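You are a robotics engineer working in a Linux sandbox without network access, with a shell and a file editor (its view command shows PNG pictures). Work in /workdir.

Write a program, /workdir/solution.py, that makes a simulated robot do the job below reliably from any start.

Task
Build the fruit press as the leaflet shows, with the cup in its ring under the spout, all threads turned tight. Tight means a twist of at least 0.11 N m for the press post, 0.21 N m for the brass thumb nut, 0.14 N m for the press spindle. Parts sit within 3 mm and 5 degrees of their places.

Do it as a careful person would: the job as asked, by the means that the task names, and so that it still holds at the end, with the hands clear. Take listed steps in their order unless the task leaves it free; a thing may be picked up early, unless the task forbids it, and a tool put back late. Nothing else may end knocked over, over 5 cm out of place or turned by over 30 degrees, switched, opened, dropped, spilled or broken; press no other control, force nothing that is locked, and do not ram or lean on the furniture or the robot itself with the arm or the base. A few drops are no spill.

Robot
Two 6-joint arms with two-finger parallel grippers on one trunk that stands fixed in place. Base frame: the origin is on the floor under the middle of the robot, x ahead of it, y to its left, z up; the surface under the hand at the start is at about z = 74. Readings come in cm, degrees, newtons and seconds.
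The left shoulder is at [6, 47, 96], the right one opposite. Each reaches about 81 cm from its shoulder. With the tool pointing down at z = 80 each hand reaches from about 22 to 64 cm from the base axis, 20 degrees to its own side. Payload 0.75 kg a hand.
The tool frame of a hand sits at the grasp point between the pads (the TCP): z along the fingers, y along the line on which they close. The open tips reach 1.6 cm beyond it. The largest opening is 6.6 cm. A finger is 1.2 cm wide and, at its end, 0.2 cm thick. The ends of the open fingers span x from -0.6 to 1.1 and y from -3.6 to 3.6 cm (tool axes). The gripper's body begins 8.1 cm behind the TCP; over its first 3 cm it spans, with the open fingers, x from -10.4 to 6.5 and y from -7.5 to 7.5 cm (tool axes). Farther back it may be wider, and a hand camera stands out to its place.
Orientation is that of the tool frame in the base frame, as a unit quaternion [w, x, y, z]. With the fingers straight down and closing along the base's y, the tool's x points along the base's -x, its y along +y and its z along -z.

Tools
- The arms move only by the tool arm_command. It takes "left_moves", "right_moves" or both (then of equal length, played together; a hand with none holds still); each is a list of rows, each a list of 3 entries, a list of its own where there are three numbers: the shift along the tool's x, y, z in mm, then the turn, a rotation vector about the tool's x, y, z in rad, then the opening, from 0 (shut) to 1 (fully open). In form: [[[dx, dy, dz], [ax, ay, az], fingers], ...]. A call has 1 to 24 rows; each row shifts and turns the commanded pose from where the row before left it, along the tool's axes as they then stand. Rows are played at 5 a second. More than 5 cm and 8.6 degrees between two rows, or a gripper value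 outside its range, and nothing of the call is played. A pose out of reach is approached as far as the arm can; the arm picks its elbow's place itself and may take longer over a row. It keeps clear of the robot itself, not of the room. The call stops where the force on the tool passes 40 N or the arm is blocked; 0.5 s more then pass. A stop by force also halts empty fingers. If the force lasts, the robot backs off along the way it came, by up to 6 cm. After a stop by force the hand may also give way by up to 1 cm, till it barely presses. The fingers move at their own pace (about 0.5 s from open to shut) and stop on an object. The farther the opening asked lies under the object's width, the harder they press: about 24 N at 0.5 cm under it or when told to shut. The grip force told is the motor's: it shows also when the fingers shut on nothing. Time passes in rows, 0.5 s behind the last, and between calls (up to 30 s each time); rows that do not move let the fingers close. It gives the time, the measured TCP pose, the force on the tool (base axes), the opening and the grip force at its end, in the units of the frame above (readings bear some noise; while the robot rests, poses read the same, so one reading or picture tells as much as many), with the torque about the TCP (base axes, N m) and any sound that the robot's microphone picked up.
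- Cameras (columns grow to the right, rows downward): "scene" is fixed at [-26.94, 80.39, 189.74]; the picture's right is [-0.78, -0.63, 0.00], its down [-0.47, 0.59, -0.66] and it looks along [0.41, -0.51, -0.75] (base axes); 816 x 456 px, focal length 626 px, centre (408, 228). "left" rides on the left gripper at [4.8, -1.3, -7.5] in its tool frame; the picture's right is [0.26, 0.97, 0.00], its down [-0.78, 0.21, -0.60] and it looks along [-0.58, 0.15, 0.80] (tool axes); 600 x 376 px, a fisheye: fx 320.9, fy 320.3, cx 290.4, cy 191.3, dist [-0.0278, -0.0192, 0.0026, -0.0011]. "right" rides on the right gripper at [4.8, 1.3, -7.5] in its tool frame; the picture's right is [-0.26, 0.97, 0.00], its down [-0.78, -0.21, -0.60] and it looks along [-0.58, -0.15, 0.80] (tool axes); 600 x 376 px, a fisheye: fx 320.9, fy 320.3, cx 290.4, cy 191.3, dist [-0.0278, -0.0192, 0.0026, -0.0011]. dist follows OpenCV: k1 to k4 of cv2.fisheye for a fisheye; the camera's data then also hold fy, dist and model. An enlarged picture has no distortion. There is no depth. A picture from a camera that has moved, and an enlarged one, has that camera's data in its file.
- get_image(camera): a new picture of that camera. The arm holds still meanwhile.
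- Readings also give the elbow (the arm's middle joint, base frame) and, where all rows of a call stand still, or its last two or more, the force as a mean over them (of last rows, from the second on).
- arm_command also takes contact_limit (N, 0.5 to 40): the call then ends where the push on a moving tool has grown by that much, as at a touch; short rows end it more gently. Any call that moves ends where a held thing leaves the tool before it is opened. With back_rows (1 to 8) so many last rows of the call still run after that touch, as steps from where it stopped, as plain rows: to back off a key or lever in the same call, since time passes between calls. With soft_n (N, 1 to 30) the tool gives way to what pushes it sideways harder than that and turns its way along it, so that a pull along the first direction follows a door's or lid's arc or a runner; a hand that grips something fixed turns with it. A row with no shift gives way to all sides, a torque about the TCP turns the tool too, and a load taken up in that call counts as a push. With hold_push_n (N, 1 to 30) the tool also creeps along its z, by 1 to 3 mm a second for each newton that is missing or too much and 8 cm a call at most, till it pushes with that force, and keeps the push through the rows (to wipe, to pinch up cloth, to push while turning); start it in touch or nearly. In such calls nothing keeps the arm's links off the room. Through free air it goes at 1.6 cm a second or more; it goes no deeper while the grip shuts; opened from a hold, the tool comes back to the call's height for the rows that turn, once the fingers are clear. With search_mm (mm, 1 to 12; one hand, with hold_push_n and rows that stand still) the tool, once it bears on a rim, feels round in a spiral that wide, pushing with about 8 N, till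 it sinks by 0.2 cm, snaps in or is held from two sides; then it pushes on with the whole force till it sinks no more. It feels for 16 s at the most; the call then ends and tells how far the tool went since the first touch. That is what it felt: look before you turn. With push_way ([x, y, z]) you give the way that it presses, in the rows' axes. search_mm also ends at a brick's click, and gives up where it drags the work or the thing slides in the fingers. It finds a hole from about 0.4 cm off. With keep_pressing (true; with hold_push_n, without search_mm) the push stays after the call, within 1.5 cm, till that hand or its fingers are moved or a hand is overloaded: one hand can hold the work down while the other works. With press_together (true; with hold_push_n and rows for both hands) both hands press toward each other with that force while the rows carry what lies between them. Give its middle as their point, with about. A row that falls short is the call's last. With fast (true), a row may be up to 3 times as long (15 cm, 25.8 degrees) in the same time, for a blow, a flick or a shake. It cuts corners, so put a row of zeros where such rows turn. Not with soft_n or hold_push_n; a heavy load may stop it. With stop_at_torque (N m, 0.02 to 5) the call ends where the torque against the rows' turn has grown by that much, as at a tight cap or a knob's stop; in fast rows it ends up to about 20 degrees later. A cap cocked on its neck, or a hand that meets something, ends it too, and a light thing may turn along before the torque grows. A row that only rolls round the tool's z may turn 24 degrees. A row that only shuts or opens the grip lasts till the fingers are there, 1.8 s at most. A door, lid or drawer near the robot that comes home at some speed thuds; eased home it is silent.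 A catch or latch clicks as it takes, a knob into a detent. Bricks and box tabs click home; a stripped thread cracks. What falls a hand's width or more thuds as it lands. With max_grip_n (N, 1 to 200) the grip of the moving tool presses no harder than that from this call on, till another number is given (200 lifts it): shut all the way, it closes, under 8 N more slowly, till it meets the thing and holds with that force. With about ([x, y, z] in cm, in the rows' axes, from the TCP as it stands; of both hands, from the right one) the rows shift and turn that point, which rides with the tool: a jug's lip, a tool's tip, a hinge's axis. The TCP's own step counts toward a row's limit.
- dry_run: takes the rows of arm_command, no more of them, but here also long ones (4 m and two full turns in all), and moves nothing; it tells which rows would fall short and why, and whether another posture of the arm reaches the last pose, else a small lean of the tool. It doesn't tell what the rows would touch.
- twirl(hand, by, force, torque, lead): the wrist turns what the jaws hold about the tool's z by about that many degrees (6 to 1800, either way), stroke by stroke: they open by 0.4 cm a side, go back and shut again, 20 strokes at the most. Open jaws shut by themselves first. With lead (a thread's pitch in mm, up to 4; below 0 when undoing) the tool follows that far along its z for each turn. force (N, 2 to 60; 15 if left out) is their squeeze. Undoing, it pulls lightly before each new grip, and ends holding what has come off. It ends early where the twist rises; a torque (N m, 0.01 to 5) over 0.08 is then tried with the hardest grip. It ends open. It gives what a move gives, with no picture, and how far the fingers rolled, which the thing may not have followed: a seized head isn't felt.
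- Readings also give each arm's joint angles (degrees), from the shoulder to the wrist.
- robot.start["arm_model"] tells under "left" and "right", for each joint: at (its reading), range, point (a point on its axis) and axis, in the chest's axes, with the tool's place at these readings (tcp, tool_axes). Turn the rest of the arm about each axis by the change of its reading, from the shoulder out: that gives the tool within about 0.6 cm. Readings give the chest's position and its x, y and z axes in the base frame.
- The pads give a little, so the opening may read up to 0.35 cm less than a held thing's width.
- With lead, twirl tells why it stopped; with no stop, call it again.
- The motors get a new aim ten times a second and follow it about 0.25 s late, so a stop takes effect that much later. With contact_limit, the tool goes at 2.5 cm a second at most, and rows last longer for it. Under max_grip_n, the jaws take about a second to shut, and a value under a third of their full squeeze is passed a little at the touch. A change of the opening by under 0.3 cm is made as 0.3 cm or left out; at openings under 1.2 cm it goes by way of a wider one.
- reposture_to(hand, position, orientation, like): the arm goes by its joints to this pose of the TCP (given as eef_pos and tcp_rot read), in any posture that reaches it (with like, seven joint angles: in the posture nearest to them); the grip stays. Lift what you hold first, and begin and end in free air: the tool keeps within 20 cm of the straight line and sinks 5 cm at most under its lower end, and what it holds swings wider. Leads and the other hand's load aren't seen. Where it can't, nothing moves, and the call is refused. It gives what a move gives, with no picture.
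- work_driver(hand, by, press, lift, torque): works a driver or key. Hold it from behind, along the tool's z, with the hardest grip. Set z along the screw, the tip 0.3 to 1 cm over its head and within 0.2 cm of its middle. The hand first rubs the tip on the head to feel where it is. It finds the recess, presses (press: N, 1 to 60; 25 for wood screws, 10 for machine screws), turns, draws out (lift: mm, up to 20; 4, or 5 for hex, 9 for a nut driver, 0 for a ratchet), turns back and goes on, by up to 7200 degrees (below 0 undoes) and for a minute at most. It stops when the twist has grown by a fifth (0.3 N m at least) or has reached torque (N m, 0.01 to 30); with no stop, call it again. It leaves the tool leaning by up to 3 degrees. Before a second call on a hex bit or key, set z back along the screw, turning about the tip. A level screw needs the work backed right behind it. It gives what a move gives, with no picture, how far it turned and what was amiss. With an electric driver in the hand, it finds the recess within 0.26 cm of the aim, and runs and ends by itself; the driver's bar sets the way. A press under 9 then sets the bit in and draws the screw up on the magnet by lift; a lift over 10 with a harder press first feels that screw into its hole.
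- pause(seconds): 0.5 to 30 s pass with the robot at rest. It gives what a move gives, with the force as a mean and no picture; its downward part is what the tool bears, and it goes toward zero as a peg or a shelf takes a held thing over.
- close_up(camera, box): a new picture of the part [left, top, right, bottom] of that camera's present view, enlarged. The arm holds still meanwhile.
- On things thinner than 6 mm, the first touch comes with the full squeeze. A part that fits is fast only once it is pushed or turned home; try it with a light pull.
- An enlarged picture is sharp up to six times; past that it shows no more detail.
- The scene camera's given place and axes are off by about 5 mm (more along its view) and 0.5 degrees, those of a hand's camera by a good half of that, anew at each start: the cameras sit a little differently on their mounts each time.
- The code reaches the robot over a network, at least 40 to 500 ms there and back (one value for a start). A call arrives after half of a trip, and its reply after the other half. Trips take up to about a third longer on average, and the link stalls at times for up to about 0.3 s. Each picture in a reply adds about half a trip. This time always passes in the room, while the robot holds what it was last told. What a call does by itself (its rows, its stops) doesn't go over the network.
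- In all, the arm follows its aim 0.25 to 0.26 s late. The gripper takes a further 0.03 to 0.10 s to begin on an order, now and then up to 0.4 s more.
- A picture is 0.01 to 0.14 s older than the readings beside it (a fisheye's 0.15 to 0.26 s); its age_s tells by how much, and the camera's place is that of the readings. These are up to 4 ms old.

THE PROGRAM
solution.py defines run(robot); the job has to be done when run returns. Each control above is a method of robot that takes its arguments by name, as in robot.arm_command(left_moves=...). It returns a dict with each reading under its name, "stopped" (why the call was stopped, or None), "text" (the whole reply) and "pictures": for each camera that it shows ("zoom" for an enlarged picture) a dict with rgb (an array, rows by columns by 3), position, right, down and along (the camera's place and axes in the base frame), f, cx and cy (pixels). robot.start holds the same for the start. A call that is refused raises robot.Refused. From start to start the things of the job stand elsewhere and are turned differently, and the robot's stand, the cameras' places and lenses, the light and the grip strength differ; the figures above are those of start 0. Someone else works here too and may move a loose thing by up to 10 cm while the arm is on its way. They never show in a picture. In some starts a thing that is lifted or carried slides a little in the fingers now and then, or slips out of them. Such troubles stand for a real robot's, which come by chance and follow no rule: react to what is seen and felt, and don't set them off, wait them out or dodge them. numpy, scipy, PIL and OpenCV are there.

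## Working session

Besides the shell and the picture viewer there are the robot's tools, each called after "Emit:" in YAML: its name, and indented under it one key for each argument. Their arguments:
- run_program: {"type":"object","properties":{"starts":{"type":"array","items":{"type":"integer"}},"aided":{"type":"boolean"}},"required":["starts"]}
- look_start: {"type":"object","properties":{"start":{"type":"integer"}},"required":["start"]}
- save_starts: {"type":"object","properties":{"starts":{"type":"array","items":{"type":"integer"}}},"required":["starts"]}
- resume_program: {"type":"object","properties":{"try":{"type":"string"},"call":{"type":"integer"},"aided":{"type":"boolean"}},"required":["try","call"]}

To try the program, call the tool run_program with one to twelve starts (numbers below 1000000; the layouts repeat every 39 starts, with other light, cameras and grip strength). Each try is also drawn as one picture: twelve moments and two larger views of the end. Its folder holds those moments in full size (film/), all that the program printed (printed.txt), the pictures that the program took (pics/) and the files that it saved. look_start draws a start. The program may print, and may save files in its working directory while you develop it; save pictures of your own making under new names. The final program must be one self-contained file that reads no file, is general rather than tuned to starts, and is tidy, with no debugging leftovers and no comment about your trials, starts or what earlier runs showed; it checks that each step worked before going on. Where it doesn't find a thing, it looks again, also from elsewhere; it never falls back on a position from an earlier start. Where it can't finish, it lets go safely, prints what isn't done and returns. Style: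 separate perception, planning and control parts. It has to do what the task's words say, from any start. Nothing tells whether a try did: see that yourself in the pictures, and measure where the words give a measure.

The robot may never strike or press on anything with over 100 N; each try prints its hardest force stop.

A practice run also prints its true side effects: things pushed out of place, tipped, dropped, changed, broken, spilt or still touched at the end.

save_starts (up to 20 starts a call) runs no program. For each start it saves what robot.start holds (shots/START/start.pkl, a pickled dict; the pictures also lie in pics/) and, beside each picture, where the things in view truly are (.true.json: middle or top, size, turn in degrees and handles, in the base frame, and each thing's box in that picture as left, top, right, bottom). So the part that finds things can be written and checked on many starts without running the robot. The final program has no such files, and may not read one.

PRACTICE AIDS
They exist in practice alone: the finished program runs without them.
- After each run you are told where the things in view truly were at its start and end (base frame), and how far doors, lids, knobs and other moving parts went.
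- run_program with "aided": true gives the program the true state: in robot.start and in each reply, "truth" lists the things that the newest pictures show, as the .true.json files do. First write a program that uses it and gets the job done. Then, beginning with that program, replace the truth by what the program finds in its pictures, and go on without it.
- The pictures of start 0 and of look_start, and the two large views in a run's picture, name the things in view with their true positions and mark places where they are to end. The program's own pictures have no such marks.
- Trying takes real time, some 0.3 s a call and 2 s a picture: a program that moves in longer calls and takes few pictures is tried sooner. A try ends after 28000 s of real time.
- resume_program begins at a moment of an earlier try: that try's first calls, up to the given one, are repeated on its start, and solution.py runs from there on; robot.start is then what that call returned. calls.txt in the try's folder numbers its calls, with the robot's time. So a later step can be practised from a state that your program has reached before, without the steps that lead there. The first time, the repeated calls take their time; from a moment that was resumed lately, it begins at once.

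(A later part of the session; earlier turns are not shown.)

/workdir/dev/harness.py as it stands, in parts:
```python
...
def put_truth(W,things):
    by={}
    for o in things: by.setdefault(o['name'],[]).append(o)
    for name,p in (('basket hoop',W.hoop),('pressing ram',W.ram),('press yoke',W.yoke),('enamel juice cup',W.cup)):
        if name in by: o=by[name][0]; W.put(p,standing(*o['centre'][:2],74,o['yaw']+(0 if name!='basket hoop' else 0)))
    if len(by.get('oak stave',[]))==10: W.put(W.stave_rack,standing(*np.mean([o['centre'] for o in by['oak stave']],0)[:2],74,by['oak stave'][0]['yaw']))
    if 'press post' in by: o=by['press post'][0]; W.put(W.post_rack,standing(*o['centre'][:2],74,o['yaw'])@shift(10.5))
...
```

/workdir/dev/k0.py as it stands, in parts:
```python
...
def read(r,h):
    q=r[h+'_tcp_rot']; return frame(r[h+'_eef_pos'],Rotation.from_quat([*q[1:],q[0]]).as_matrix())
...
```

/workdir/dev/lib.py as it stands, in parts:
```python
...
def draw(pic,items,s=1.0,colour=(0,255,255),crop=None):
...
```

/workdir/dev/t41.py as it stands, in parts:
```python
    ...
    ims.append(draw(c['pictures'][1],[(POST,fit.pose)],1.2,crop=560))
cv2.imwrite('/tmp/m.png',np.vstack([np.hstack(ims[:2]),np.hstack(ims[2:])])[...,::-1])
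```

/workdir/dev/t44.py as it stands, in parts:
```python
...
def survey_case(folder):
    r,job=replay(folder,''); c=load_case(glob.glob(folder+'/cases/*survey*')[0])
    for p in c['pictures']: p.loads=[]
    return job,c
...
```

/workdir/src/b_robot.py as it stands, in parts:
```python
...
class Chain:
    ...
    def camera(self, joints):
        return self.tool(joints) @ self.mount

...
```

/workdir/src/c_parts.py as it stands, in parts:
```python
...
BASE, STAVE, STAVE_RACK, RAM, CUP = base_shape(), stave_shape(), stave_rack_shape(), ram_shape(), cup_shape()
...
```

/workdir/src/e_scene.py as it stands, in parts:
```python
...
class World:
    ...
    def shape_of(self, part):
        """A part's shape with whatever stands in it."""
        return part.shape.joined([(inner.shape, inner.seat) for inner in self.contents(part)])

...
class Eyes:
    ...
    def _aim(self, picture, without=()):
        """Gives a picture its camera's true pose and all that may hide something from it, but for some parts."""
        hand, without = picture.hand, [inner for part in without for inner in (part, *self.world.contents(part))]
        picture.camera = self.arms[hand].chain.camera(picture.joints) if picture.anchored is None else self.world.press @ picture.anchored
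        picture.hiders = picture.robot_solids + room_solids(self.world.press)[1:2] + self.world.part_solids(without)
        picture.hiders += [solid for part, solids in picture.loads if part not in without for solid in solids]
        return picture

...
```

```bash
cd /workdir; cat src/g_control.py; cat dev/harness.py dev/elog.py dev/use.sh
```

```text
# ======================================================================================================================
# Control
# ======================================================================================================================

JOINT_STIFFNESS = np.array([140, 140, 140, 17.5, 17.5, 17.5])


def tool_reading(reply, hand):
    w, *axis = reply[hand + "_tcp_rot"]
    return from_twist([*reply[hand + "_eef_pos"], *(np.array(axis) / norm(axis) * 2 * math.atan2(norm(axis), w))])


def joint_reading(reply, hand):
    """The joint readings, sharpened with the finer reading of the tool's pose."""
    joints = np.delete(reply[hand + "_joint angles"], 2).astype(float)
    weights = np.array([1 / 0.01] * 3 + [1 / 0.002] * 3)
    rates = DRAWN[hand].jacobian(joints) * weights[:, None]
    error = to_twist(inv(DRAWN[hand].tool(joints)) @ tool_reading(reply, hand)) * weights
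    return joints + np.linalg.solve(rates.T @ rates + np.eye(6) / 0.1 ** 2, rates.T @ error)


def usual_trail(hand, joints, load=0.0):
    """By how much the joints trail their commands when falling (first row) and rising, through friction, the arm's
    weight and that of a load (N)."""
    tools = DRAWN[hand].tool(joints + np.degrees(0.001) * np.eye(7, 6, -1))
    own, outer = ((heights[1:] - heights[0]) / 0.001 for heights in ((tools @ shift(z=z))[:, 2, 3] for z in (-10, 1)))
    friction = [0.16, 0.05, 0.31, 0.18, 0.18, 0.2] + np.abs(own) * [0, 0.015, 0.005, 0.009, 0, 0]
    return own * [0, 0.0224, 0.0141, 0.052, 0.03, 0] + load * outer / JOINT_STIFFNESS + np.outer([-1, 1], friction)


def resampled(path, stations, marks):
    return np.stack([np.interp(marks, stations, angles) for angles in path.T], 1)


class Arm:
    """Moves one arm along joint paths.

    Friction makes each joint trail its command, so the command leads it by what it has trailed in that direction."""

    JUMP = np.array([0.13, 0.2, 0.25, 0.45, 0.33, 0.4])
    ROW_GRAIN = np.array([0.01] * 3 + [0.0001] * 3)

    def __init__(self, robot, chain):
        self.robot, self.chain, self.hand = robot, chain, chain.hand
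        self.extra_trail, self.rising = np.zeros((2, 6)), np.zeros(6, int)
        self.opening = self.sent_opening = FULL_OPENING
        self.load, self.in_step = None, False
        self._take(robot.start)
        self.sent = tool_reading(robot.start, self.hand)

    def _take(self, reply):
        self.joints = joint_reading(reply, self.hand)
        self.width, self.stopped = reply[self.hand + "_gripper_width"], reply.get("stopped")
        self.force, self.torque = (np.array(reply[self.hand + key]) for key in ("_wrist_force", "_ft_torque"))

    @property
    def tool(self):
        return self.chain.tool(self.joints)

    @property
    def solids(self):
        return self.chain.solids(self.joints, self.width)

    @property
    def load_pose(self):
        return self.tool @ self.load.in_tool

    @property
    def load_solids(self):
        return placed(self.load_pose, self.load.shape.solids) if self.load else []

    def _trail(self, joints):
        return usual_trail(self.hand, joints, self.load.shape.weight if self.load else 0) + self.extra_trail

    def get_in_step(self):
        """Rows are steps from the robot's commanded pose, which is only known after it was given in full."""
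        command = self.joints + self._trail(self.joints).mean(0)
        tool = DRAWN[self.hand].tool(command)
        self._take(self.robot.reposture_to(hand=self.hand, position=tool[:3, 3].tolist(), orientation=quaternion_of(tool),
                                           like=np.insert(command, 2, 0).tolist()))
        self.sent, self.in_step = tool, True

    def _play(self, commands, **options):
        """Sends commanded joint angles as rows, after one that waits for the fingers if their opening is new."""
        sent, rows = self.sent, []
        for tool in [sent] * (self.opening != self.sent_opening) + list(DRAWN[self.hand].tool(commands)):
            far, turned = gap_between(sent, tool)
            for pieces in range(1 + int(max(far / 4.9, turned / 8.5)), 0, -1):
                step = np.round(to_twist(inv(sent) @ tool) / pieces / self.ROW_GRAIN) * self.ROW_GRAIN
                sent = sent @ from_twist(step)
                rows.append(([(10 * step[:3]).tolist(), step[3:].tolist(), min(1.0, self.opening / FULL_OPENING)], sent))
        for first in range(0, len(rows), 24):
            moves, ends = zip(*rows[first:first + 24])
            reply = self.robot.arm_command(**{self.hand + "_moves": list(moves)}, **options)
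            self._take(reply)
            self.sent, self.sent_opening = ends[-1], self.opening
            if self.stopped:
                self.sent, self.in_step = tool_reading(reply, self.hand), False
                return

    @property
    def _command(self):
        command = DRAWN[self.hand].joints_for(self.sent)
        return self.joints if np.isnan(command).any() else self.joints + wrapped(command - self.joints)

    def _commands(self, postures):
        """The commands that bring the joints to each posture in turn."""
        commands, reached = [self._command], self.joints.copy()
        for goal in postures:
            going = np.abs(goal - reached) > 0.15 * self.JUMP
            self.rising[going], reached[going] = (goal > reached)[going], goal[going]
            commands.append(np.where(going, reached + self._trail(reached)[self.rising, range(6)], commands[-1]))
        return np.array(commands[1:])

    def _learn(self, before):
        """Takes note of how far the joints trail after a move through free air."""
        surprise = self._command - self.joints - self._trail(self.joints)[self.rising, range(6)]
        slid = (2 * self.rising - 1) * (self.joints - before) > 0.8 * self.JUMP
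        self.extra_trail[self.rising, range(6)] += 0.1 * surprise.clip(-1, 1) * slid

    def follow(self, path, pace=1.0, free=True, **options):
        """Runs along a joint path, starting and ending gently. Tells whether it got to the end."""
        pieces = 1 + int(np.abs(np.diff(path, axis=0)).max() / 6)
        path = resampled(path, np.arange(len(path)), np.linspace(0, len(path) - 1, (len(path) - 1) * pieces + 1))
        far, turned = gap_between(*(self.chain.tool(part) for part in (path[:-1], path[1:])))
        run = np.r_[0, np.cumsum(np.max([far / 3.2, turned / 6.2, np.abs(np.diff(path, axis=0)).max(1) / 9], 0))] / pace
        legs = max(1, math.ceil(run[-1] / 19))
        ramp = np.ones(1)
        while ramp.sum() < run[-1] / legs:
            ramp = np.minimum(1, 0.3 * np.minimum(np.arange(len(ramp) + 1), np.arange(len(ramp), -1, -1)) + 0.3)
        for leg in range(legs):
            marks = (leg + np.cumsum(ramp) / ramp.sum()) * run[-1] / legs
            before = self.joints
            self._play(self._commands(resampled(path, run, marks)), **options)
            if self.stopped:
                return False
            if free and self.in_step:
                self._learn(before)
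        return True

    def _postures(self, tools):
        postures = self.chain.joints_for(tools)
        if not joint_room(postures).min() > -4 or np.abs(np.diff([self.joints, *postures], axis=0)).max() > 90:
            raise Stuck(f"the way is out of the {self.hand} arm's reach")
        return postures

    def trace(self, tools, pace=0.4, free=True, **options):
        """Takes the tool through a series of poses."""
        return self.follow(np.vstack([self.joints, self._postures(tools)]), pace, free, **options)

    def line(self, goal, pace=0.4, free=True, **options):
        far, turned = gap_between(self.tool, goal)
        return self.trace(between(self.tool, goal, np.linspace(0, 1, 2 + int(far + turned / 3))[1:]), pace, free, **options)

    def withdraw(self, distance, pace):
        """Draws the hand back along its fingers, as far as its joints allow."""
        path = self.chain.joints_for(self.tool @ shift(z=-np.linspace(0, distance, 11)))
        able = np.minimum.accumulate(joint_room(path)) > min(0, joint_room(self.joints) - 0.5)
        if able.sum() > 1:
            self.follow(path[able], pace)

    def approach(self, goal, back, points, within, tries=6, loose=(0, 0, 0), sunk=np.inf):
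        """Slides the tool to a goal from a shift back, till points that ride with it land within some distance of
        their places, not counting a loose direction, or have sunk so far against it. Tells how far off they are.

        A sticking joint cannot creep, so each correction takes a new run-up."""
        loose, aim = np.array(loose, float), goal
        for attempt in range(tries):
            shares = [1, 1, 0.65, 0.3, 0] if attempt else [1, 0.65, 0.3, 0]
            self._play(self._commands(self._postures(pose(np.outer(shares, back)) @ aim)))
            short = loose @ (self.tool - goal)[:3, 3]
            landed = pose(-short * loose) @ self.tool
            misses = moved(landed, points) - moved(goal, points)
            off = norm(misses - np.outer(misses @ loose, loose), axis=1).max()
            note("approach", attempt, off=off, miss=(moved(self.tool, points) - moved(goal, points)).mean(0), force=self.force)
            if off < within or -short > sunk or self.stopped or attempt == tries - 1:
                break
            aim = aim @ from_twist(0.55 * to_twist(inv(landed) @ goal))
        self.bias = inv(goal) @ aim
        return off

    def relax(self):
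        """Takes the push off whatever the tool leans on, leaving the joints where they are."""
        self._play((self.joints + self._trail(self.joints).mean(0))[None])

    def open_to(self, opening, **options):
        self.opening, self.sent_opening = opening, None
        self._play(np.zeros((0, 6)), **options)


"""dev: logging proxy. exec'd after the src modules."""
import pickle,time,os,glob,json
class Logged:
    def __init__(s,robot,base=0):
        s.__dict__.update(_r=robot,calls=[],start=robot.start,Refused=robot.Refused,base=base,t=robot.start.get('t',0),last=robot.start)
    def __getattr__(s,name):
        if name.startswith('_'): raise AttributeError(name)
        f=getattr(s._r,name)
        def call(**kw):
            r=f(**kw); e={k:v for k,v in r.items() if k!='pictures'}
            e['pictures']={c:{**p,'rgb':cv2.imencode('.png',p['rgb'],[cv2.IMWRITE_PNG_COMPRESSION,1])[1]} for c,p in (r.get('pictures') or {}).items()}
            s.calls.append(name); s.t=r.get('t',s.t); s.last=r
            with open('calls.pkl','ab') as o: pickle.dump((name,kw,e),o)
            if r.get('stopped'): print('   STOP',s.n,r['stopped'])
            if r.get('sound'): print('   SOUND',s.n,r['sound'])
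            return r
        return call
    @property
    def n(s): return s.base+len(s.calls)
def read_calls(folder):
    out=[]
    with open(folder+'/calls.pkl','rb') as f:
        while True:
            try: out.append(pickle.load(f))
            except EOFError: return out
def unpack(e): return {**e,'pictures':{c:{**p,'rgb':cv2.imdecode(p['rgb'],1)} for c,p in e['pictures'].items()}}
NOTE={'robot':None,'k':0,'save':True,'all':False}
def note(*words,show=None,quiet=False,**values):
    r=NOTE['robot']; f=lambda v:('%.2f'%v if isinstance(v,float) else str(v.round(2) if isinstance(v,np.ndarray) else v))
    line=f"[{r.n if r else ''}] "+' '.join(map(str,words))+' '+' '.join(k+'='+f(v) for k,v in values.items())
    if show is not None and NOTE['save']:
        NOTE['k']+=1; os.makedirs('show',exist_ok=True); pic=show[0]; im=pic.rgb.copy()
        for shape,frame in zip(show[1::2],show[2::2]):
            P=shape.outline(moved(inv(frame),pic.camera[:3,3]))[0]; P=P[pic.shows(frame,P,shape.solids)]
            for u in pic.pixels(moved(inv(pic.camera)@frame,P)): cv2.circle(im,tuple(np.round(u*16).astype(int).tolist()),14,(0,255,255),-1,cv2.LINE_AA,4)
        cv2.drawContours(im,cv2.findContours(pic.covered,cv2.RETR_EXTERNAL,cv2.CHAIN_APPROX_SIMPLE)[0],-1,(255,0,255),1)
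        cv2.imwrite('show/%04d_%s.jpg'%(r.n if r else NOTE['k'],'_'.join(map(str,words)).replace(' ','')),im[...,::-1],[cv2.IMWRITE_JPEG_QUALITY,88])
    if NOTE['save']:
        with open('notes.txt','a') as o: o.write(line+'\n')
    if NOTE['all']: print(line)
def save_state(job,name):
    r=job.robot
    class P(pickle.Pickler):
        def persistent_id(s,o):
            if o is r: return 'robot'
            if isinstance(o,Zoom): return 'zoom'
            for k,v in globals().items():
                if isinstance(v,Shape) and v is o: return k
        def reducer_override(s,o):
            if type(o).__name__ in ('Job','Arm','World','Eyes','Part','Calibration','Chain'): return (dict,(),None,None,iter({**o.__dict__,'__cls':type(o).__name__}.items()))
            if isinstance(o,Picture): return (type(None),())
            if isinstance(o,tuple) and hasattr(o,'_fields'): return (dict,([('__nt',type(o).__name__),('v',list(o))],))
            return NotImplemented
    os.makedirs('state',exist_ok=True)
    with open(f'state/{r.n}_{name}.pkl','wb') as f: P(f).dump(job)
def load_state(path,robot):
    class U(pickle.Unpickler):
        def persistent_load(s,k): return robot if k=='robot' else Zoom(pickle.load(open('/workdir/shots/0/start.pkl','rb'))['pictures']['left']) if k=='zoom' else globals()[k]
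    memo={}
    def fix(o):
        if id(o) in memo: return memo[id(o)]
        if isinstance(o,dict) and '__cls' in o:
            n=memo[id(o)]=object.__new__(globals()[o['__cls']]); n.__dict__.update({k:fix(v) for k,v in o.items() if k!='__cls'}); return n
        if isinstance(o,dict) and '__nt' in o: return globals()[o['__nt']](*map(fix,o['v']))
        if isinstance(o,dict): n=memo[id(o)]={}; n.update({k:fix(v) for k,v in o.items()}); return n
        if isinstance(o,list): n=memo[id(o)]=[]; n.extend(map(fix,o)); return n
        return o
    root=U(open(path,'rb')).load(); return fix(root)
def true_things(reply):
    t=reply['truth']; t=t.get('scene',t) if isinstance(t,dict) else t
    return t['things'] if isinstance(t,dict) else t
def put_truth(W,things):
    by={}
    for o in things: by.setdefault(o['name'],[]).append(o)
    for name,p in (('basket hoop',W.hoop),('pressing ram',W.ram),('press yoke',W.yoke),('enamel juice cup',W.cup)):
        if name in by: o=by[name][0]; W.put(p,standing(*o['centre'][:2],74,o['yaw']+(0 if name!='basket hoop' else 0)))
    if len(by.get('oak stave',[]))==10: W.put(W.stave_rack,standing(*np.mean([o['centre'] for o in by['oak stave']],0)[:2],74,by['oak stave'][0]['yaw']))
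    if 'press post' in by: o=by['press post'][0]; W.put(W.post_rack,standing(*o['centre'][:2],74,o['yaw'])@shift(10.5))
def pack_picture(p):
    d={k:v for k,v in p.__dict__.items() if k not in('light','colours','rgb','covered','loads')}
    return d,cv2.imencode('.png',p.rgb,[cv2.IMWRITE_PNG_COMPRESSION,1])[1],cv2.imencode('.png',p.covered)[1]
def unpack_picture(t):
    p=object.__new__(Picture); p.__dict__.update(t[0]); p.rgb=cv2.imdecode(t[1],1); p.covered=cv2.imdecode(t[2],0)
    p.light=cv2.GaussianBlur((p.rgb/np.float32(128))**np.float32(2.2),(0,0),0.8); return p
def dump_case(tag,pictures,**kw):
    if NOTE['save']:
        os.makedirs('cases',exist_ok=True); r=NOTE['robot']
        pickle.dump(dict(kw,pictures=[pack_picture(p) for p in pictures]),open('cases/%04d_%s.pkl'%(r.n,tag.replace(' ','')),'wb'))
def load_case(path):
    c=pickle.load(open(path,'rb')); c['pictures']=[unpack_picture(t) for t in c['pictures']]; return c
_measure=Eyes.measure
def _dumping_measure(s,part,pictures,guess,*a,**k):
    out=_measure(s,part,pictures,guess,*a,**k); arm=[x for x in s.arms.values() if x.load is part]
    dump_case(('held_' if arm else 'placed_')+part.name,pictures,guess=guess,args=a,out=out,tool=arm[0].tool if arm else None,press=s.world.press); return out
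Eyes.measure=_dumping_measure
class Replay:
    class Refused(Exception): pass
    class End(Exception): pass
    def __init__(s,folder,n): s.log=read_calls(folder); s.n=n; s.last=unpack(s.log[n-1][2]); s.start=s.last
    def __getattr__(s,name):
        if name.startswith('_'): raise AttributeError(name)
        def call(**kw):
            if s.n>=len(s.log) or s.log[s.n][0]!=name: raise s.End(f'{s.n} {name}')
            s.n+=1; s.last=unpack(s.log[s.n-1][2]); return s.last
        return call
def replay(folder,state):
    path=glob.glob(folder+'/state/'+state+'*')[0]
    r=NOTE['robot']=Replay(folder,int(os.path.basename(path).split('_')[0])); return r,load_state(path,r)
def tr(robot,name):
    o=[o for o in true_things(robot.last) if o['name']==name]
    return (o[0]['centre'],o[0]['yaw'],o[0]['tilt']) if o else None
def log(arm,tag,name='press post'):
    r=arm.robot; print(r.n,tag,tr(r,name),'F',arm.force.round(0),'T',arm.torque,'trail',arm._command-arm.joints,'w',arm.width,r.last.get(arm.hand+'_gripper_force'),'z %.2f yaw %.1f'%(arm.tool[2,3],yaw_of(arm.tool)))
def resume(robot,path):
    path=glob.glob('/workdir/runs/'+path.replace('/','*/state/')+'*')[0]
    robot=NOTE['robot']=Logged(robot,int(os.path.basename(path).split('_')[0])); return robot,load_state(path,robot)
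_resume=resume
def resume(robot,path):
    robot,job=_resume(robot,path)
    for a in job.arms.values(): a.__dict__.setdefault('sent_opening',a.opening)
    job.world.__dict__.setdefault('unknown',[]); return robot,job
#!/bin/bash
# dev solution.py = src + harness + given experiment files
cd /workdir; cat src/*.py dev/harness.py "$@" > solution.py; echo "np.set_printoptions(suppress=True,linewidth=200,precision=2)" >> solution.py; python dev/lint.py solution.py
```

```bash
cd /workdir; cat src/h_job.py
```

```text
# ======================================================================================================================
# The job
# ======================================================================================================================

class Lost(Stuck):
    """A part is not where it was thought to be."""

    def __init__(self, part, sign):
        super().__init__(f"the {part.name} has to be found again: {sign}")
        self.part = part


SHORT_STROKE, FIRM_TWIST = 35, 0.24


class Job:
    def __init__(self, robot):
        start = robot.start
        self.robot = robot
        self.calibration = Calibration({hand: inv(tool_reading(start, hand)) @ Picture(start["pictures"][hand]).stated for hand in SIDES})
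        self.arms = {hand: Arm(robot, chain) for hand, chain in self.calibration.chains.items()}
        self.world = World(self.calibration)
        self.eyes = Eyes(robot, self.world, self.arms)

    def other(self, arm):
        return self.arms[other_hand(arm.hand)]

    def space(self, arm, opening=None, without=()):
        """The room that an arm has as things stand."""
        other, load = self.other(arm), arm.load and placed(arm.load.in_tool, arm.load.shape.solids)
        solids = self.world.obstacles(without) + other.solids + other.load_solids
        return Space(arm.chain, solids, max(arm.width, arm.opening) if opening is None else opening, load)

    def go(self, arm, joints, margin=2.5):
        """Takes an arm to a posture on a free way."""
        other = self.other(arm)
        if np.abs(joints - arm.joints).max() < 0.01:
            return
        if not other.load and Space(arm.chain, other.solids).clearance(joints[None])[0] < 3:
            self.park(other)
        path = self.space(arm).route(arm.joints, joints, margin)
        if path is None and np.abs(joints - parking(arm.hand)).max() > 5:
            self.park(other)
            path = self.space(arm).route(arm.joints, joints, margin)
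        if path is None:
            raise Stuck(f"no free way for the {arm.hand} arm")
        if not arm.follow(path, 0.8 if arm.load else 1.0):
            raise Stuck(f"the {arm.hand} arm was stopped on its way")

    def park(self, arm):
        if np.abs(arm.joints - parking(arm.hand)).max() > 5:
            self.go(arm, parking(arm.hand))
        if not arm.in_step:
            arm.get_in_step()

    def wake(self):
        """Brings both hands over the bench; one that starts by the wall or beyond it first climbs clear of it."""
        self.eyes.overview(self.robot.start)
        for arm in self.arms.values():
            aside = arm.tool[1, 3] - self.world.press[1, 3]
            if aside > 45:
                if aside < 72 and arm.tool[2, 3] < WALL_TOP - 2:
                    arm.follow(np.linspace(arm.joints, arm.joints + [20, 0, 0, 0, 0, 0], 9), 0.5)
                arm.follow(way_up(arm.chain, arm.joints, WALL_TOP + 9), 0.5)
                arm.follow(np.linspace(arm.joints, np.where([1, 0, 0, 0, 0, 1], parking(arm.hand), arm.joints), 30))
            arm.follow(np.linspace(arm.joints, parking(arm.hand), 30))
            arm.get_in_step()

    def calibrate(self, arm):
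        """Looks at the press from postures that differ as much as they can."""
        hand, calibration = arm.hand, self.calibration
        tried = [arm.joints]
        while len(tried) < 15:
            count = sum(sighting.hand == hand for sighting in calibration.sightings)
            if count >= 7:
                return
            margin = 5.0 if count < 2 else 3.0
            postures, far = viewpoints(self.space(arm), moved(calibration.press, (-2, 0, 5)), (26, 32, 40), margin)
            novelty = norm((postures[:, None] - tried) * [2, 1.5, 1, 0.7, 1, 0.5], axis=2).min(1)
            downward = -arm.chain.tool(postures)[:, 2, 2]
            merit = np.minimum(novelty, 40 + 30 * count) - far - 0.12 * np.abs(postures - arm.joints).max(1)
            tried.append(postures[(merit + 100 * downward / (1 + count)).argmax()])
            self.go(arm, tried[-1], margin)
            self.eyes.sight_press(hand)
        raise Stuck(f"the {hand} camera does not find the press")

    def look_at(self, arm, target, distances, avoid=()):
        """Moves a camera to look down at a point, if it can from a place that differs from those to avoid."""
        postures, far = viewpoints(self.space(arm), target, distances)
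        if len(postures):
            tools = arm.chain.tool(postures)
            merit = -150 * tools[:, 2, 2] - far - 0.15 * np.abs(postures - arm.joints).max(1)
            for place in avoid:
                merit -= 6 * (15 - norm((tools @ arm.chain.mount)[:, :3, 3] - place, axis=1)).clip(0)
            self.go(arm, postures[merit.argmax()])
        return len(postures) > 0

    def survey(self):
        """Calibrates both arms and finds all parts."""
        pictures = []
        for arm in self.arms.values():
            self.calibrate(arm)
            for x, y in ((-12, 10), (14, 12), (14, 38), (-8, 46), (-6, 28)):
                if self.look_at(arm, moved(self.world.press, (x, y * SIDES[arm.hand], 2)), (40, 46)):
                    pictures.append(self.eyes.scan(arm.hand))
            self.park(arm)
        for part in self.world.loose:
            self.eyes.search(part, pictures)
        self.world.unknown = []
        self.pictures = pictures

    def close_on(self, arm, part, frame, grip):
        """From a little way back, shuts the fingers on a part that has some pose."""
        goal = frame @ grip.tool
        arm.line(goal @ shift(z=-1.8), 0.5)
        arm.approach(goal, -1.2 * goal[:3, 2], [(PAD_MIDDLE, 0, 1.0)], 0.2, 4)
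        if arm.stopped:
            raise Lost(part, "the fingers were stopped short of it")
        error = to_twist(inv(goal) @ arm.tool)
        arm.open_to(0)
        note("closed", part.name, width=arm.width, wanted=grip.width, error=error * [1, 1, 1, 57, 57, 57], grip=self.robot.last[arm.hand + "_gripper_force"])
        if not -0.45 < arm.width - grip.width < 0.25:
            raise Lost(part, "the fingers missed it")
        arm.load, part.grip_width = part, grip.width
        part.in_tool = inv(grip.tool @ from_twist(error * [1, 0, 1, 0, 1, 0]))
        part.pose = part.rack = None

    def pick_up(self, parts, target):
        _, hand, part, (variant, grip) = plan = plan_pick(self.world, parts, target)
        note("pick", part.name, hand, cost=plan.cost, width=grip.width, at=moved(grip.tool, (PAD_MIDDLE, 0, 1)), tilt=180 - lean_of(part.pose @ variant @ grip.tool))
        arm, planned = self.arms[hand], part.pose
        arm.opening = opening_for(grip.width, TAKING_GAP)
        self.go(arm, arm.chain.joints_for(planned @ variant @ grip.tool @ shift(z=-5)))
        if not self.eyes.locate(hand, part):
            raise Lost(part, "it is no longer where it was")
        self.close_on(arm, part, part.pose @ variant, grip)
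        taken_at = arm.load_pose
        arm.line(pose(LIFT * UP) @ arm.tool, 0.3)
        if arm.width < grip.width - 0.5:
            arm.load, part.pose = None, taken_at
            raise Lost(part, "it has left the fingers")
        return arm

    def hand_over(self, giver, target):
        """Passes a load to the other hand."""
        taker, part, world = self.other(giver), giver.load, self.world
        costs = putting_costs(taker.chain, world.obstacles(), part.shape, part.shape.grips, in_world(target, world.press)).min((1, 2))
        met = meeting(giver.chain, taker.chain, Grip(inv(part.in_tool), part.grip_width, 0), part.shape, costs, world.obstacles())
        if not met:
            raise Stuck(f"the {part.name} cannot be handed over")
        _, posture, grip = met
        note("hand over", part.name, cost=met[0], at=moved(grip.tool, (PAD_MIDDLE, 0, 1)))
        self.go(giver, posture)
        self.eyes.measure_load(giver, [self.eyes.photograph(giver.hand, moved(giver.load_pose, part.shape.corners))])
        taker.opening = opening_for(grip.width, TAKING_GAP)
        self.go(taker, taker.chain.joints_for(giver.load_pose @ grip.tool @ shift(z=-5)))
        part.pose = giver.load_pose
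        if not self.eyes.locate(taker.hand, part):
            raise Stuck(f"the {part.name} is not seen in the {giver.hand} hand")
        self.close_on(taker, part, part.pose, grip)
        self.let_go(giver, part)
        self.park(giver)
        return taker

    def let_go(self, arm, part):
        arm.open_to(opening_for(part.grip_width, RELEASE_GAP))
        arm.load = None
        arm.withdraw(2, 0.25)
        arm.withdraw(3, 0.5)

    def choose_seat(self, arm, target):
        """The seat at which a hand can best let go of its load, turning the load's frame to suit; or None."""
        part, world = arm.load, self.world
        costs = putting_costs(arm.chain, world.obstacles(), part.shape, [Grip(inv(part.in_tool), part.grip_width, 0)], in_world(target, world.press))[0]
        seat, way = np.unravel_index(costs.argmin(), costs.shape)
        note("seat", target.name, cost=costs.min(), seat=seat)
        if costs.min() > 7:
            return None
        part.in_tool = part.in_tool @ inv(part.shape.symmetries[way])
        return target.seats[seat]

    def attend(self, arm, joints, frame, shape, avoid=()):
        """Before a hand goes to a posture, brings the other one's camera to watch a part that will then have a pose."""
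        other, world = self.other(arm), self.world
        coming = arm.chain.solids(joints, arm.width)
        points = moved(frame, shape.corners + (shape.middle - shape.corners) * [0, 0, 0.1])
        space = Space(other.chain, world.obstacles() + arm.solids + arm.load_solids + coming + placed(frame, shape.solids))
        eye = arm.chain.camera(joints)[:3, 3]
        posture = side_view(space, other.joints, np.vstack([points, *[points[points[:, 2] < points[:, 2].mean()]] * 2]), world.part_solids() + coming, eye, arm.chain.tool(joints)[:3, 1], avoid)
        if posture is not None:
            self.go(other, posture)

    def look_at_seat(self, hands, shape, *frames):
        points = np.vstack([moved(frame, shape.corners) for frame in frames])
        return [self.eyes.at_press(hand, points) for hand in hands]

    def aim(self, arm, target, seat, avoid):
        """Brings a load to hover by its seat and measures from two sides how it hangs there."""
        part, press = arm.load, self.world.press
        hover = press @ pose(target.hover + UP * max(0, target.mouth - seat[2, 3])) @ seat
        posture = arm.chain.joints_for(hover @ inv(part.in_tool))
        self.attend(arm, posture, hover, part.shape, avoid)
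        self.go(arm, posture)
        if not self.eyes.measure_load(arm, self.look_at_seat(SIDES, part.shape, arm.load_pose, press @ seat)):
            raise Stuck(f"the {part.name} is not seen in the hand")

    def put_in(self, arm, target, seat):
        """Feeds a load into its seat. Tells whether it went in; if not, it is drawn out again."""
        part = arm.load

        def tool_at(height):
            return self.world.press @ shift(z=height - seat[2, 3]) @ seat @ inv(part.in_tool)

        def height():
            return (inv(self.world.press) @ arm.load_pose)[2, 3]

        if height() > target.mouth + 2:
            arm.line(tool_at(target.mouth + 1.1), 0.3)
        foot = moved(part.in_tool, part.shape.corners[part.shape.corners[:, 2] < 0.5])
        above = 0.3 if target.thread else 0.05
        arm.approach(tool_at(target.mouth + above), 0.8 * UP, foot, target.play, loose=UP, sunk=above + 0.35)
        entered = max(target.mouth - 0.3, (target.mouth + seat[2, 3]) / 2)
        for goal in (target.mouth - 0.75, seat[2, 3] - 0.25, seat[2, 3] - 0.7):
            if goal > target.mouth - 0.7:
                continue
            arm.line(tool_at(goal) @ arm.bias, 0.22, free=False)
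            note("pushed", goal=goal - seat[2, 3], at=to_twist(inv(self.world.press @ seat) @ arm.load_pose) * [1, 1, 1, 57, 57, 57], force=arm.force)
            if height() > entered or height() < seat[2, 3] + 0.15:
                break
        if not seat[2, 3] - 0.35 < height() < min(seat[2, 3] + 0.3, entered):
            arm.line(tool_at(target.mouth + target.hover[2]), 0.25, free=False)
            return False
        arm.relax()
        self.world.build_in(part, seat if target.thread else target.seats[0])
        self.let_go(arm, part)
        return True

    def inspect(self, arm, part, doubt):
        """Measures a part that this hand has let go of in the press. Gives its twist from where it was thought to be."""
        self.attend(arm, arm.joints, part.pose, part.shape)
        pictures = self.look_at_seat(SIDES, part.shape, part.pose)
        self.world.put(self.world.base, self.world.press)
        seen = self.eyes.measure(part, pictures, part.pose, [doubt, 9 * doubt])
        if seen is None:
            raise Stuck(f"the {part.name} is not seen in its place")
        off = to_twist(inv(part.pose) @ seen)
        self.world.build_in(part, inv(self.world.press) @ seen)
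        note("placed", part.name, off=off * [1, 1, 1, 57, 57, 57], at=part.seat[:3, 3], yaw=yaw_of(part.seat))
        return off

    def find(self, part):
        """Looks for a part from several places: first about where it was last known, then all over the bench."""
        world, pictures, eyes = self.world, [], []
        part = part.rack or part
        near = moved(part.pose, part.shape.middle)
        arm = min(self.arms.values(), key=lambda arm: norm(arm.tool[:3, 3] - near))
        world.unknown = [tube(17, (0, 14), frame=standing(*near[:2], TABLE))]
        world.put(part, None)
        for attempt in range(3):
            if self.look_at(arm, np.r_[near[:2], TABLE + 2], (36, 42), eyes):
                pictures.append(self.eyes.scan(arm.hand))
                eyes.append(pictures[-1].camera[:3, 3])
            if attempt and self.eyes.search(part, pictures, near):
                world.unknown = []
                return
        raise Stuck(f"the {part.name} is not found")

    def recover(self, trouble):
        """Gets the arms free and the picture of the bench right again."""
        print(f"Trying again, since {trouble}.")
        for arm in self.arms.values():
            if not arm.in_step:
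                arm.get_in_step()
            if not arm.load and not arm.opening:
                arm.open_to(min(FULL_OPENING, arm.width + 1))
                arm.withdraw(6, 0.4)
        if isinstance(trouble, Lost):
            self.find(trouble.part)

    def fit_part(self, parts, target):
        for attempt in range(4):
            try:
                return self._fit_part(parts, target)
            except Lost as trouble:
                self.recover(trouble)

    def _fit_part(self, parts, target):
        arm = self.pick_up(parts, target)
        seat, part = self.choose_seat(arm, target), arm.load
        if seat is None:
            arm = self.hand_over(arm, target)
            seat = self.choose_seat(arm, target)
        eyes = []
        for attempt in range(6):
            self.aim(arm, target, seat, eyes[attempt % 2:])
            eyes.append(self.other(arm).chain.camera(self.other(arm).joints)[:3, 3])
            if (self.slide_in if target.hover[0] else self.put_in)(arm, target, seat):
                self.inspect(arm, part, spread([0.1, 0.1, 0.3], [2, 2, 2]))
                return part
        raise Stuck("does not go in")

    def stroke(self, arm, sweep, thread, frame, degrees, **options):
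        """Grips a part, turns it by up to some degrees, and swings back open. Gives the turn and the twist at its end."""
        bearings = sweep.bearings[:1 + round(degrees / 5)]
        frames = frame @ shift(z=thread.pitch * (bearings - bearings[0]) / 360)
        tools = sweep.tools(frames, bearings)
        arm.open_to(0)
        if not -0.45 < arm.width - thread.hold.width < 0.25:
            raise Stuck("the fingers miss the part that they are to turn")
        through = arm.trace(tools[1:], 1.3 if degrees > SHORT_STROKE else 0.7, free=False, **options)
        reached, twist = gap_between(tools, arm.tool)[1].argmin(), arm.torque[2]
        note("stroke", turned=bearings[0] - bearings[reached], width=arm.width, twist=twist, off=to_twist(inv(tools[reached]) @ arm.tool)[:3], true=tr(self.robot, 'press post' if thread is POST_THREAD else 'brass thumb nut'))
        arm.opening = opening_for(thread.hold.width, SWEEP_GAP)
        if not through:
            arm.open_to(arm.opening)
            arm.get_in_step()
        arm.trace(sweep.tools(frames[reached], bearings[reached::-1]), 1.3)
        return bearings[0] - bearings[reached], twist

    def screw_home(self, part, target):
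        """Turns a post or a nut, which sits on its thread, down till it is tight.

        Long strokes take it most of the way. In short ones the fingers, which hold more than the twist that is asked
        for, slip on it without being thrown off."""
        thread, world = target.thread, self.world
        home = target.seats[0] @ shift(z=-thread.turns * thread.pitch)
        ends = [world.press @ target.seats[0], world.press @ home]
        sweeps = [plan_sweep(arm.chain, world.obstacles([part]), ends, thread.hold) for arm in self.arms.values()]
        if not any(sweeps):
            raise Stuck(f"no hand can turn the {target.name}")
        sweep = max(sweep for sweep in sweeps if sweep)
        arm, other = self.arms[sweep.hand], self.arms[other_hand(sweep.hand)]
        note("sweep", sweep.hand, tilt=sweep.tilt, span=np.ptp(sweep.bearings))
        part.grip_width, long_strokes = thread.hold.width, True
        for attempt in range(5):
            left = np.clip(360 * (part.seat[2, 3] - home[2, 3]) / thread.pitch, 0, 360 * thread.turns)
            long_strokes = long_strokes and left > 450
            if Space(arm.chain, other.solids).clearance(arm.chain.joints_for(sweep.tools(ends[0], sweep.bearings))).min() < 3:
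                self.park(other)
            arm.opening = opening_for(thread.hold.width, SWEEP_GAP)
            first = sweep.tools(world.press @ home @ shift(z=thread.pitch * left / 360), sweep.bearings[0])
            self.go(arm, arm.chain.joints_for(first @ shift(z=-2)))
            arm.line(first, 0.4)
            due, twists = left - 240 if long_strokes else 1.3 * left + 150, [0, 0]
            while due > 20 and min(twists[-2:]) < FIRM_TWIST:
                frame = world.press @ home @ shift(z=thread.pitch * left / 360)
                if long_strokes:
                    turned, twist = self.stroke(arm, sweep, thread, frame, due, stop_at_torque=0.27)
                    due = due if turned > min(due, np.ptp(sweep.bearings)) - 30 else 0
                else:
                    turned, twist = self.stroke(arm, sweep, thread, frame, SHORT_STROKE)
                due, left, twists = due - max(turned, 20), max(0, left - turned), twists + [twist]
            world.build_in(part, home @ shift(z=thread.pitch * left / 360))
            self.let_go(arm, part)
            self.inspect(arm, part, spread([0.03, 0.03, 0.3], [0.2, 0.2, 2]))
            if not long_strokes and part.seat[2, 3] - home[2, 3] < 0.06 and max(twists[-3:]) > thread.twist:
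                return
        raise Stuck(f"the {target.name} does not get tight")

    def slide_in(self, arm, target, seat):
        """Sets a load down short of its seat and slides it there. Tells whether it got there."""
        part, press = arm.load, self.world.press
        goal, back = press @ shift(z=-0.1) @ seat @ inv(part.in_tool), press[:3, :3] @ (target.hover * [1, 1, 0])
        arm.line(pose(back) @ goal, 0.25, free=False)
        arm.line(pose(back / 3) @ goal, 0.25, free=False)
        off = arm.approach(goal, back / 3, [part.in_tool[:3, 3]], target.play, loose=UP)
        note("slid", at=to_twist(inv(self.world.press @ seat) @ arm.load_pose) * [1, 1, 1, 57, 57, 57], force=arm.force)
        arm.relax()
        self.world.build_in(part, seat)
        self.let_go(arm, part)
        return off < 2 * target.play
```

```bash
cd /workdir; cat dev/e25.py dev/e26.py dev/t44.py dev/lib.py dev/e10.py
```

```text
def crank_test(job,limit):
    W=job.world; part=W.spindle; top=part.pose[:3,3].copy(); home=np.r_[top[:2],74+16.8]
    crank=max(c for c in [plan_crank(a.chain,W.obstacles([part]),top,home) for a in job.arms.values()] if c)
    arm=job.arms[crank.hand]; note('crank',crank)
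    start=(crank.first-yaw_of(part.pose)-Crank.LEAD)%180; foot=top.copy(); arm.opening=0
    job.go(arm,arm.chain.joints_for(Crank.HOP@crank.tools(foot,start)))
    for stroke in range(40):
        first=crank.tools(foot,start)
        arm.line(Crank.HOP@first,0.5); arm.line(first,0.4)
        a=start; stuck=False
        while a<Crank.SPAN:
            b=min(Crank.SPAN,a+(8 if stuck else 30)); T=crank.tools(foot,np.linspace(a,b,4)[1:]); a=b
            arm.trace(T,0.35,free=False)
            way=(crank.tools(foot,a+1)-T[-1])[:3,3]; way/=norm(way); d=(T[-1]@shift(.3,0,1)-arm.tool@shift(.3,0,1))[:3,3]
            note('push',stroke,a=int(a),lag=d@way,up=-d[2],F=-arm.force@way,force=arm.force,torque=arm.torque,dq=arm.chain.joints_for(T[-1])-arm.joints)
            stuck=stuck or d@way>0.9
            if stuck and (-arm.force@way>limit or arm.stopped or d@way>4): break
        here=moved(arm.tool,(.3,0,.6)); az=math.degrees(math.atan2(*(here-foot)[1::-1]))
        if stuck and not arm.stopped: arm.trace(crank.tools(foot,[crank.first-az-8]),0.35,free=False)
        if not arm.in_step: arm.get_in_step()
        arm.line(Crank.HOP@arm.tool,0.4)
        if stroke<3 or stroke%3==2 or stuck:
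            W.build_in(part,inv(W.press)@standing(*foot,az-25)); job.inspect(arm,part,spread([.05,.05,.4],[.7,.7,10])); foot=np.r_[top[:2],part.pose[2,3]]
            note('bar',stroke,a=(crank.first-yaw_of(part.pose))%180,finger=(crank.first-az)%360,z=foot[2]-74)
        if stuck and a<Crank.SPAN: break
        start=0
    arm.open_to(2); job.park(arm)
def run(robot):
    robot=NOTE['robot']=Logged(robot); job=Job(robot); job.wake(); W=job.world
    for a in job.arms.values(): job.calibrate(a); job.park(a)
    put_truth(W,true_things(robot.start)); W.put(W.spindle,W.post_rack.pose@SPINDLE_SEAT@turn('z',90)); W.unknown=[]
    pics=[]; a=job.arms['right']
    for k in range(2):
        job.look_at(a,W.spindle.pose[:3,3]+[0,0,5],(26,32),[p.camera[:3,3] for p in pics]); pics.append(job.eyes.scan('right'))
    job.eyes.search(W.spindle,pics,W.spindle.pose[:3,3])
    try:
        job.fit_part([W.ram],RAM_TARGET); save_state(job,'ram')
        for h in SIDES:
            t=post_target(h); p=job.fit_part([p for p in W.posts if p.rack is W.post_rack],t); job.screw_home(p,t); save_state(job,'post')
        job.fit_part([W.yoke],YOKE_TARGET); save_state(job,'yoke')
        for h in SIDES:
            t=nut_target(h); p=job.fit_part([p for p in W.nuts if p.rack is W.post_rack],t); job.screw_home(p,t); save_state(job,'nut')
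        job.fit_part([W.spindle],SPINDLE_TARGET); save_state(job,'spindleon')
        crank_test(job,35 if abs(W.press[0,3]-46)<1 else 14); save_state(job,'spindle')
    except Stuck as e:
        print('STUCK',e); save_state(job,'stuck')
    if not any(a.load for a in job.arms.values()):
        job.fit_part([W.cup],CUP_TARGET); save_state(job,'cup')
        for a in job.arms.values(): job.park(a)
def run(robot):
    robot=NOTE['robot']=Logged(robot); job=Job(robot); t0=time.time(); job.wake(); W=job.world
    Eyes.search=lambda *a,**k: True
    try: job.survey()
    except Stuck as e: print('STUCK',e); return
    dump_case('survey',job.pictures,values=job.calibration.values,truth=true_things(robot.start)); save_state(job,'survey')
    print('press',job.calibration.values[:4],'n',len(job.pictures),'cpu %.0f real %.0f'%(time.process_time(),time.time()-t0))
exec(open('/workdir/dev/lib.py').read())
NOTE['save']=False
def survey_case(folder):
    r,job=replay(folder,''); c=load_case(glob.glob(folder+'/cases/*survey*')[0])
    for p in c['pictures']: p.loads=[]
    return job,c
if __name__=='__main__' and len(sys.argv)>1:
  for folder in sorted(sum((glob.glob('/workdir/runs/'+a) for a in sys.argv[1:]),[])):
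    job,c=survey_case(folder); W=job.world; t=time.process_time(); sup={}
    def note(*w,**k):
        if w[0]=='search': sup[w[1]]=k['support'] or 0
    job.eyes.find_all(c['pictures']) if hasattr(Eyes,'find_all') else [job.eyes.search(p,c['pictures']) for p in W.loose]
    T=World(job.calibration); put_truth(T,c['truth']); out=[]
    for p,q in zip(W.loose,T.loose):
        s='%s %.2f'%(p.name[:6],sup.get(p.name,-1))
        if p.pose is None: s+=' NONE'
        elif q.pose is not None:
            e=norm((p.pose-q.pose)[:3,3]); a=abs(wrapped(yaw_of(p.pose)-yaw_of(q.pose),p.shape.period)) if p.shape.period else 0
            s+=' e%.1f'%e+(' BAD' if e>0.7 or a>4 else '')
        else: s+=' @%.0f,%.0f'%tuple(p.pose[:2,3])
        out.append(s)
    print(folder[-11:],'%.0fs'%(time.process_time()-t),' | '.join(out),flush=True)
    pickle.dump({p.name:p.pose for p in W.loose},open(folder+'/found.pkl','wb'))
"""dev: loads the src modules into one namespace, plus drawing helpers"""
import glob,sys,pickle,json,time
sys.path.insert(0,'/workdir/tools')
for _f in sorted(glob.glob('/workdir/src/*.py')): exec(compile(open(_f).read(),_f,'exec'))
from mont import mont
np.set_printoptions(suppress=True,linewidth=200,precision=2)
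def load(s): return pickle.load(open(f'/workdir/shots/{s}/start.pkl','rb'))
def truth(s,cam='scene'): return json.load(open(glob.glob(f'/workdir/shots/{s}/pics/*{cam}.true.json')[0]))
def draw(pic,items,s=1.0,colour=(0,255,255),crop=None):
    im=cv2.resize(pic.rgb,None,fx=s,fy=s,interpolation=cv2.INTER_CUBIC); allu=[]
    for shape,frame in items:
        P=shape.outline(moved(inv(frame),pic.camera[:3,3]))[0]; P=P[pic.shows(frame,P,shape.solids)]
        for u in (pic.pixels(moved(inv(pic.camera)@frame,P))+0.5)*s-0.5:
            cv2.circle(im,tuple(np.round(u*16).astype(int)),12,colour,-1,cv2.LINE_AA,4); allu.append(u)
    cs,_=cv2.findContours(cv2.resize(pic.covered,None,fx=s,fy=s),cv2.RETR_EXTERNAL,cv2.CHAIN_APPROX_SIMPLE); cv2.drawContours(im,cs,-1,(255,0,255),1)
    if crop and allu:
        c=np.mean([np.min(allu,0),np.max(allu,0)],0); im=cv2.getRectSubPix(im,(crop,crop),tuple(map(float,np.round(c)+.5*(1-crop%2))))
    return im
exec(open('/workdir/dev/harness.py').read())
def run_pictures(folder,cal,upto=10**9):
    out=[]
    for i,(n,kw,e) in enumerate(read_calls(folder)[:upto]):
        if 'left_joint angles' in e: last=e
        if n=='close_up' and kw['camera'] in SIDES:
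            h=kw['camera']; p=Picture(unpack(e)['pictures']['zoom']); p.hand,p.joints,p.n,p.reply=h,joint_reading(last,h),i+1,last
            p.camera=cal.chains[h].camera(p.joints); p.robot_solids=[]; p.anchored=None; p.loads=[]
            for sign in (1,-1): p.cover(moved(inv(cal.chains[h].mount), finger_corners(last[h+'_gripper_width'], sign, (1.7, -4.4, -5.6))), 0.012 * p.focal)
            out.append(p)
    return out

def calibrated(name):
    mounts,press,S=pickle.load(open('/workdir/dev/sight2.pkl','rb'))[name]; cal=Calibration(mounts); cal.expect(press[:2,3],2)
    for s in S: cal.add(*s[:4])
    return cal
def run(robot):
    robot=NOTE['robot']=Logged(robot); job=Job(robot); job.wake(); W=job.world
    for a in job.arms.values(): job.calibrate(a); job.park(a)
    put_truth(W,true_things(robot.start)); W.put(W.spindle,W.post_rack.pose@SPINDLE_SEAT@turn('z',90)); W.unknown=[]; save_state(job,'survey')
    try:
        for b in sum(SLOT_BEARINGS,()):
            job.fit_part(W.contents(W.stave_rack),stave_target(b)); save_state(job,f'stave{b}')
        job.fit_part([W.hoop],HOOP_TARGET); save_state(job,'hoop')
        job.fit_part([W.ram],RAM_TARGET); save_state(job,'ram')
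    except Stuck as e:
        print('STUCK',e); save_state(job,'stuck')
```

```bash
cd /workdir; export OMP_NUM_THREADS=1 OPENBLAS_NUM_THREADS=1; ls runs | tail -15; cat > dev/t45.py <<'E'
exec(open('/workdir/dev/t44.py').read().split("if __name__")[0])
folder=glob.glob('/workdir/runs/034_start'+sys.argv[1])[0]
job,c=survey_case(folder); W=job.world; put_truth(W,c['truth'])
ims=[]
for p in c['pictures']:
    job.eyes._aim(p,W.loose); p.hiders=[]
    ims.append(draw(p,[(BASE,W.press)]+[(W.shape_of(q),q.pose) for q in W.loose if q.pose is not None],0.8))
    print(p.hand,p.camera[:3,3],p.camera[:3,2],p.focal,p.rgb.shape)
while len(ims)%4: ims.append(ims[0]*0)
cv2.imwrite('/tmp/m.png',np.vstack([np.hstack(ims[i:i+4]) for i in range(0,len(ims),4)])[...,::-1])
print(job.calibration.values)
for o in c['truth']: print(o['name'],o['centre'],o['yaw'])
E
python dev/t45.py 29
```

```text
033_start21
033_start23
033_start26
034_start0
034_start11
034_start12
034_start16
034_start19
034_start25
034_start29
034_start3
034_start36
034_start38
034_start7
034_start8
left [ 37.72  17.72 115.94] [-0.46  0.38 -0.8 ] 443.4 (600, 600, 3)
left [ 56.1   23.22 116.04] [-0.29  0.31 -0.91] 443.4 (600, 600, 3)
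left [ 58.95  40.16 115.47] [-0.44  0.38 -0.81] 443.4 (600, 600, 3)
left [ 41.89  53.96 116.16] [-0.49  0.34 -0.8 ] 443.4 (600, 600, 3)
left [ 42.81  34.3  116.02] [-0.3   0.52 -0.8 ] 443.4 (600, 600, 3)
right [ 33.85  -7.26 115.57] [-0.49  0.   -0.87] 443.4 (600, 600, 3)
right [ 51.2  -14.14 113.49] [-0.32  0.29 -0.9 ] 443.4 (600, 600, 3)
right [ 55.16 -33.86 115.44] [-0.38  0.32 -0.87] 443.4 (600, 600, 3)
right [ 41.74 -37.93 115.95] [-0.59  0.11 -0.8 ] 443.4 (600, 600, 3)
right [ 43.53 -20.13 115.96] [-0.58  0.15 -0.8 ] 443.4 (600, 600, 3)
[45.68  9.78 74.   -0.21  0.28 -0.34  0.03 -0.28  0.6   2.88  0.11 -0.3  -0.32  0.   -0.   -0.    0.   -0.11 -0.05  0.    0.   -0.    0.46  0.01 -0.18 -2.34  1.74 -2.06  0.09  0.03 -0.09 -0.   -0.
 -0.   -0.    0.11 -0.02 -0.    0.    0.  ]
oak stave [49.6, 48.1, 79.7] -87.0
oak stave [49.8, 43.9, 79.7] -87.0
oak stave [50.1, 39.7, 79.7] -87.0
oak stave [50.4, 35.5, 79.7] -87.0
oak stave [50.6, 31.3, 79.7] -87.0
oak stave [55.2, 48.4, 79.7] -87.0
oak stave [55.4, 44.2, 79.7] -87.0
oak stave [55.7, 40.0, 79.7] -87.0
oak stave [55.9, 35.8, 79.7] -87.0
oak stave [56.2, 31.6, 79.7] -87.0
basket hoop [57.6, -17.7, 74.8] 11.0
pressing ram [34.5, 34.4, 79.6] -59.0
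press yoke [29.6, -24.0, 75.0] -85.0
enamel juice cup [40.5, 49.3, 75.7] 94.0
press post [38.0, -7.7, 83.7] -85.0
brass thumb nut [38.4, -12.5, 77.5] -85.0
```

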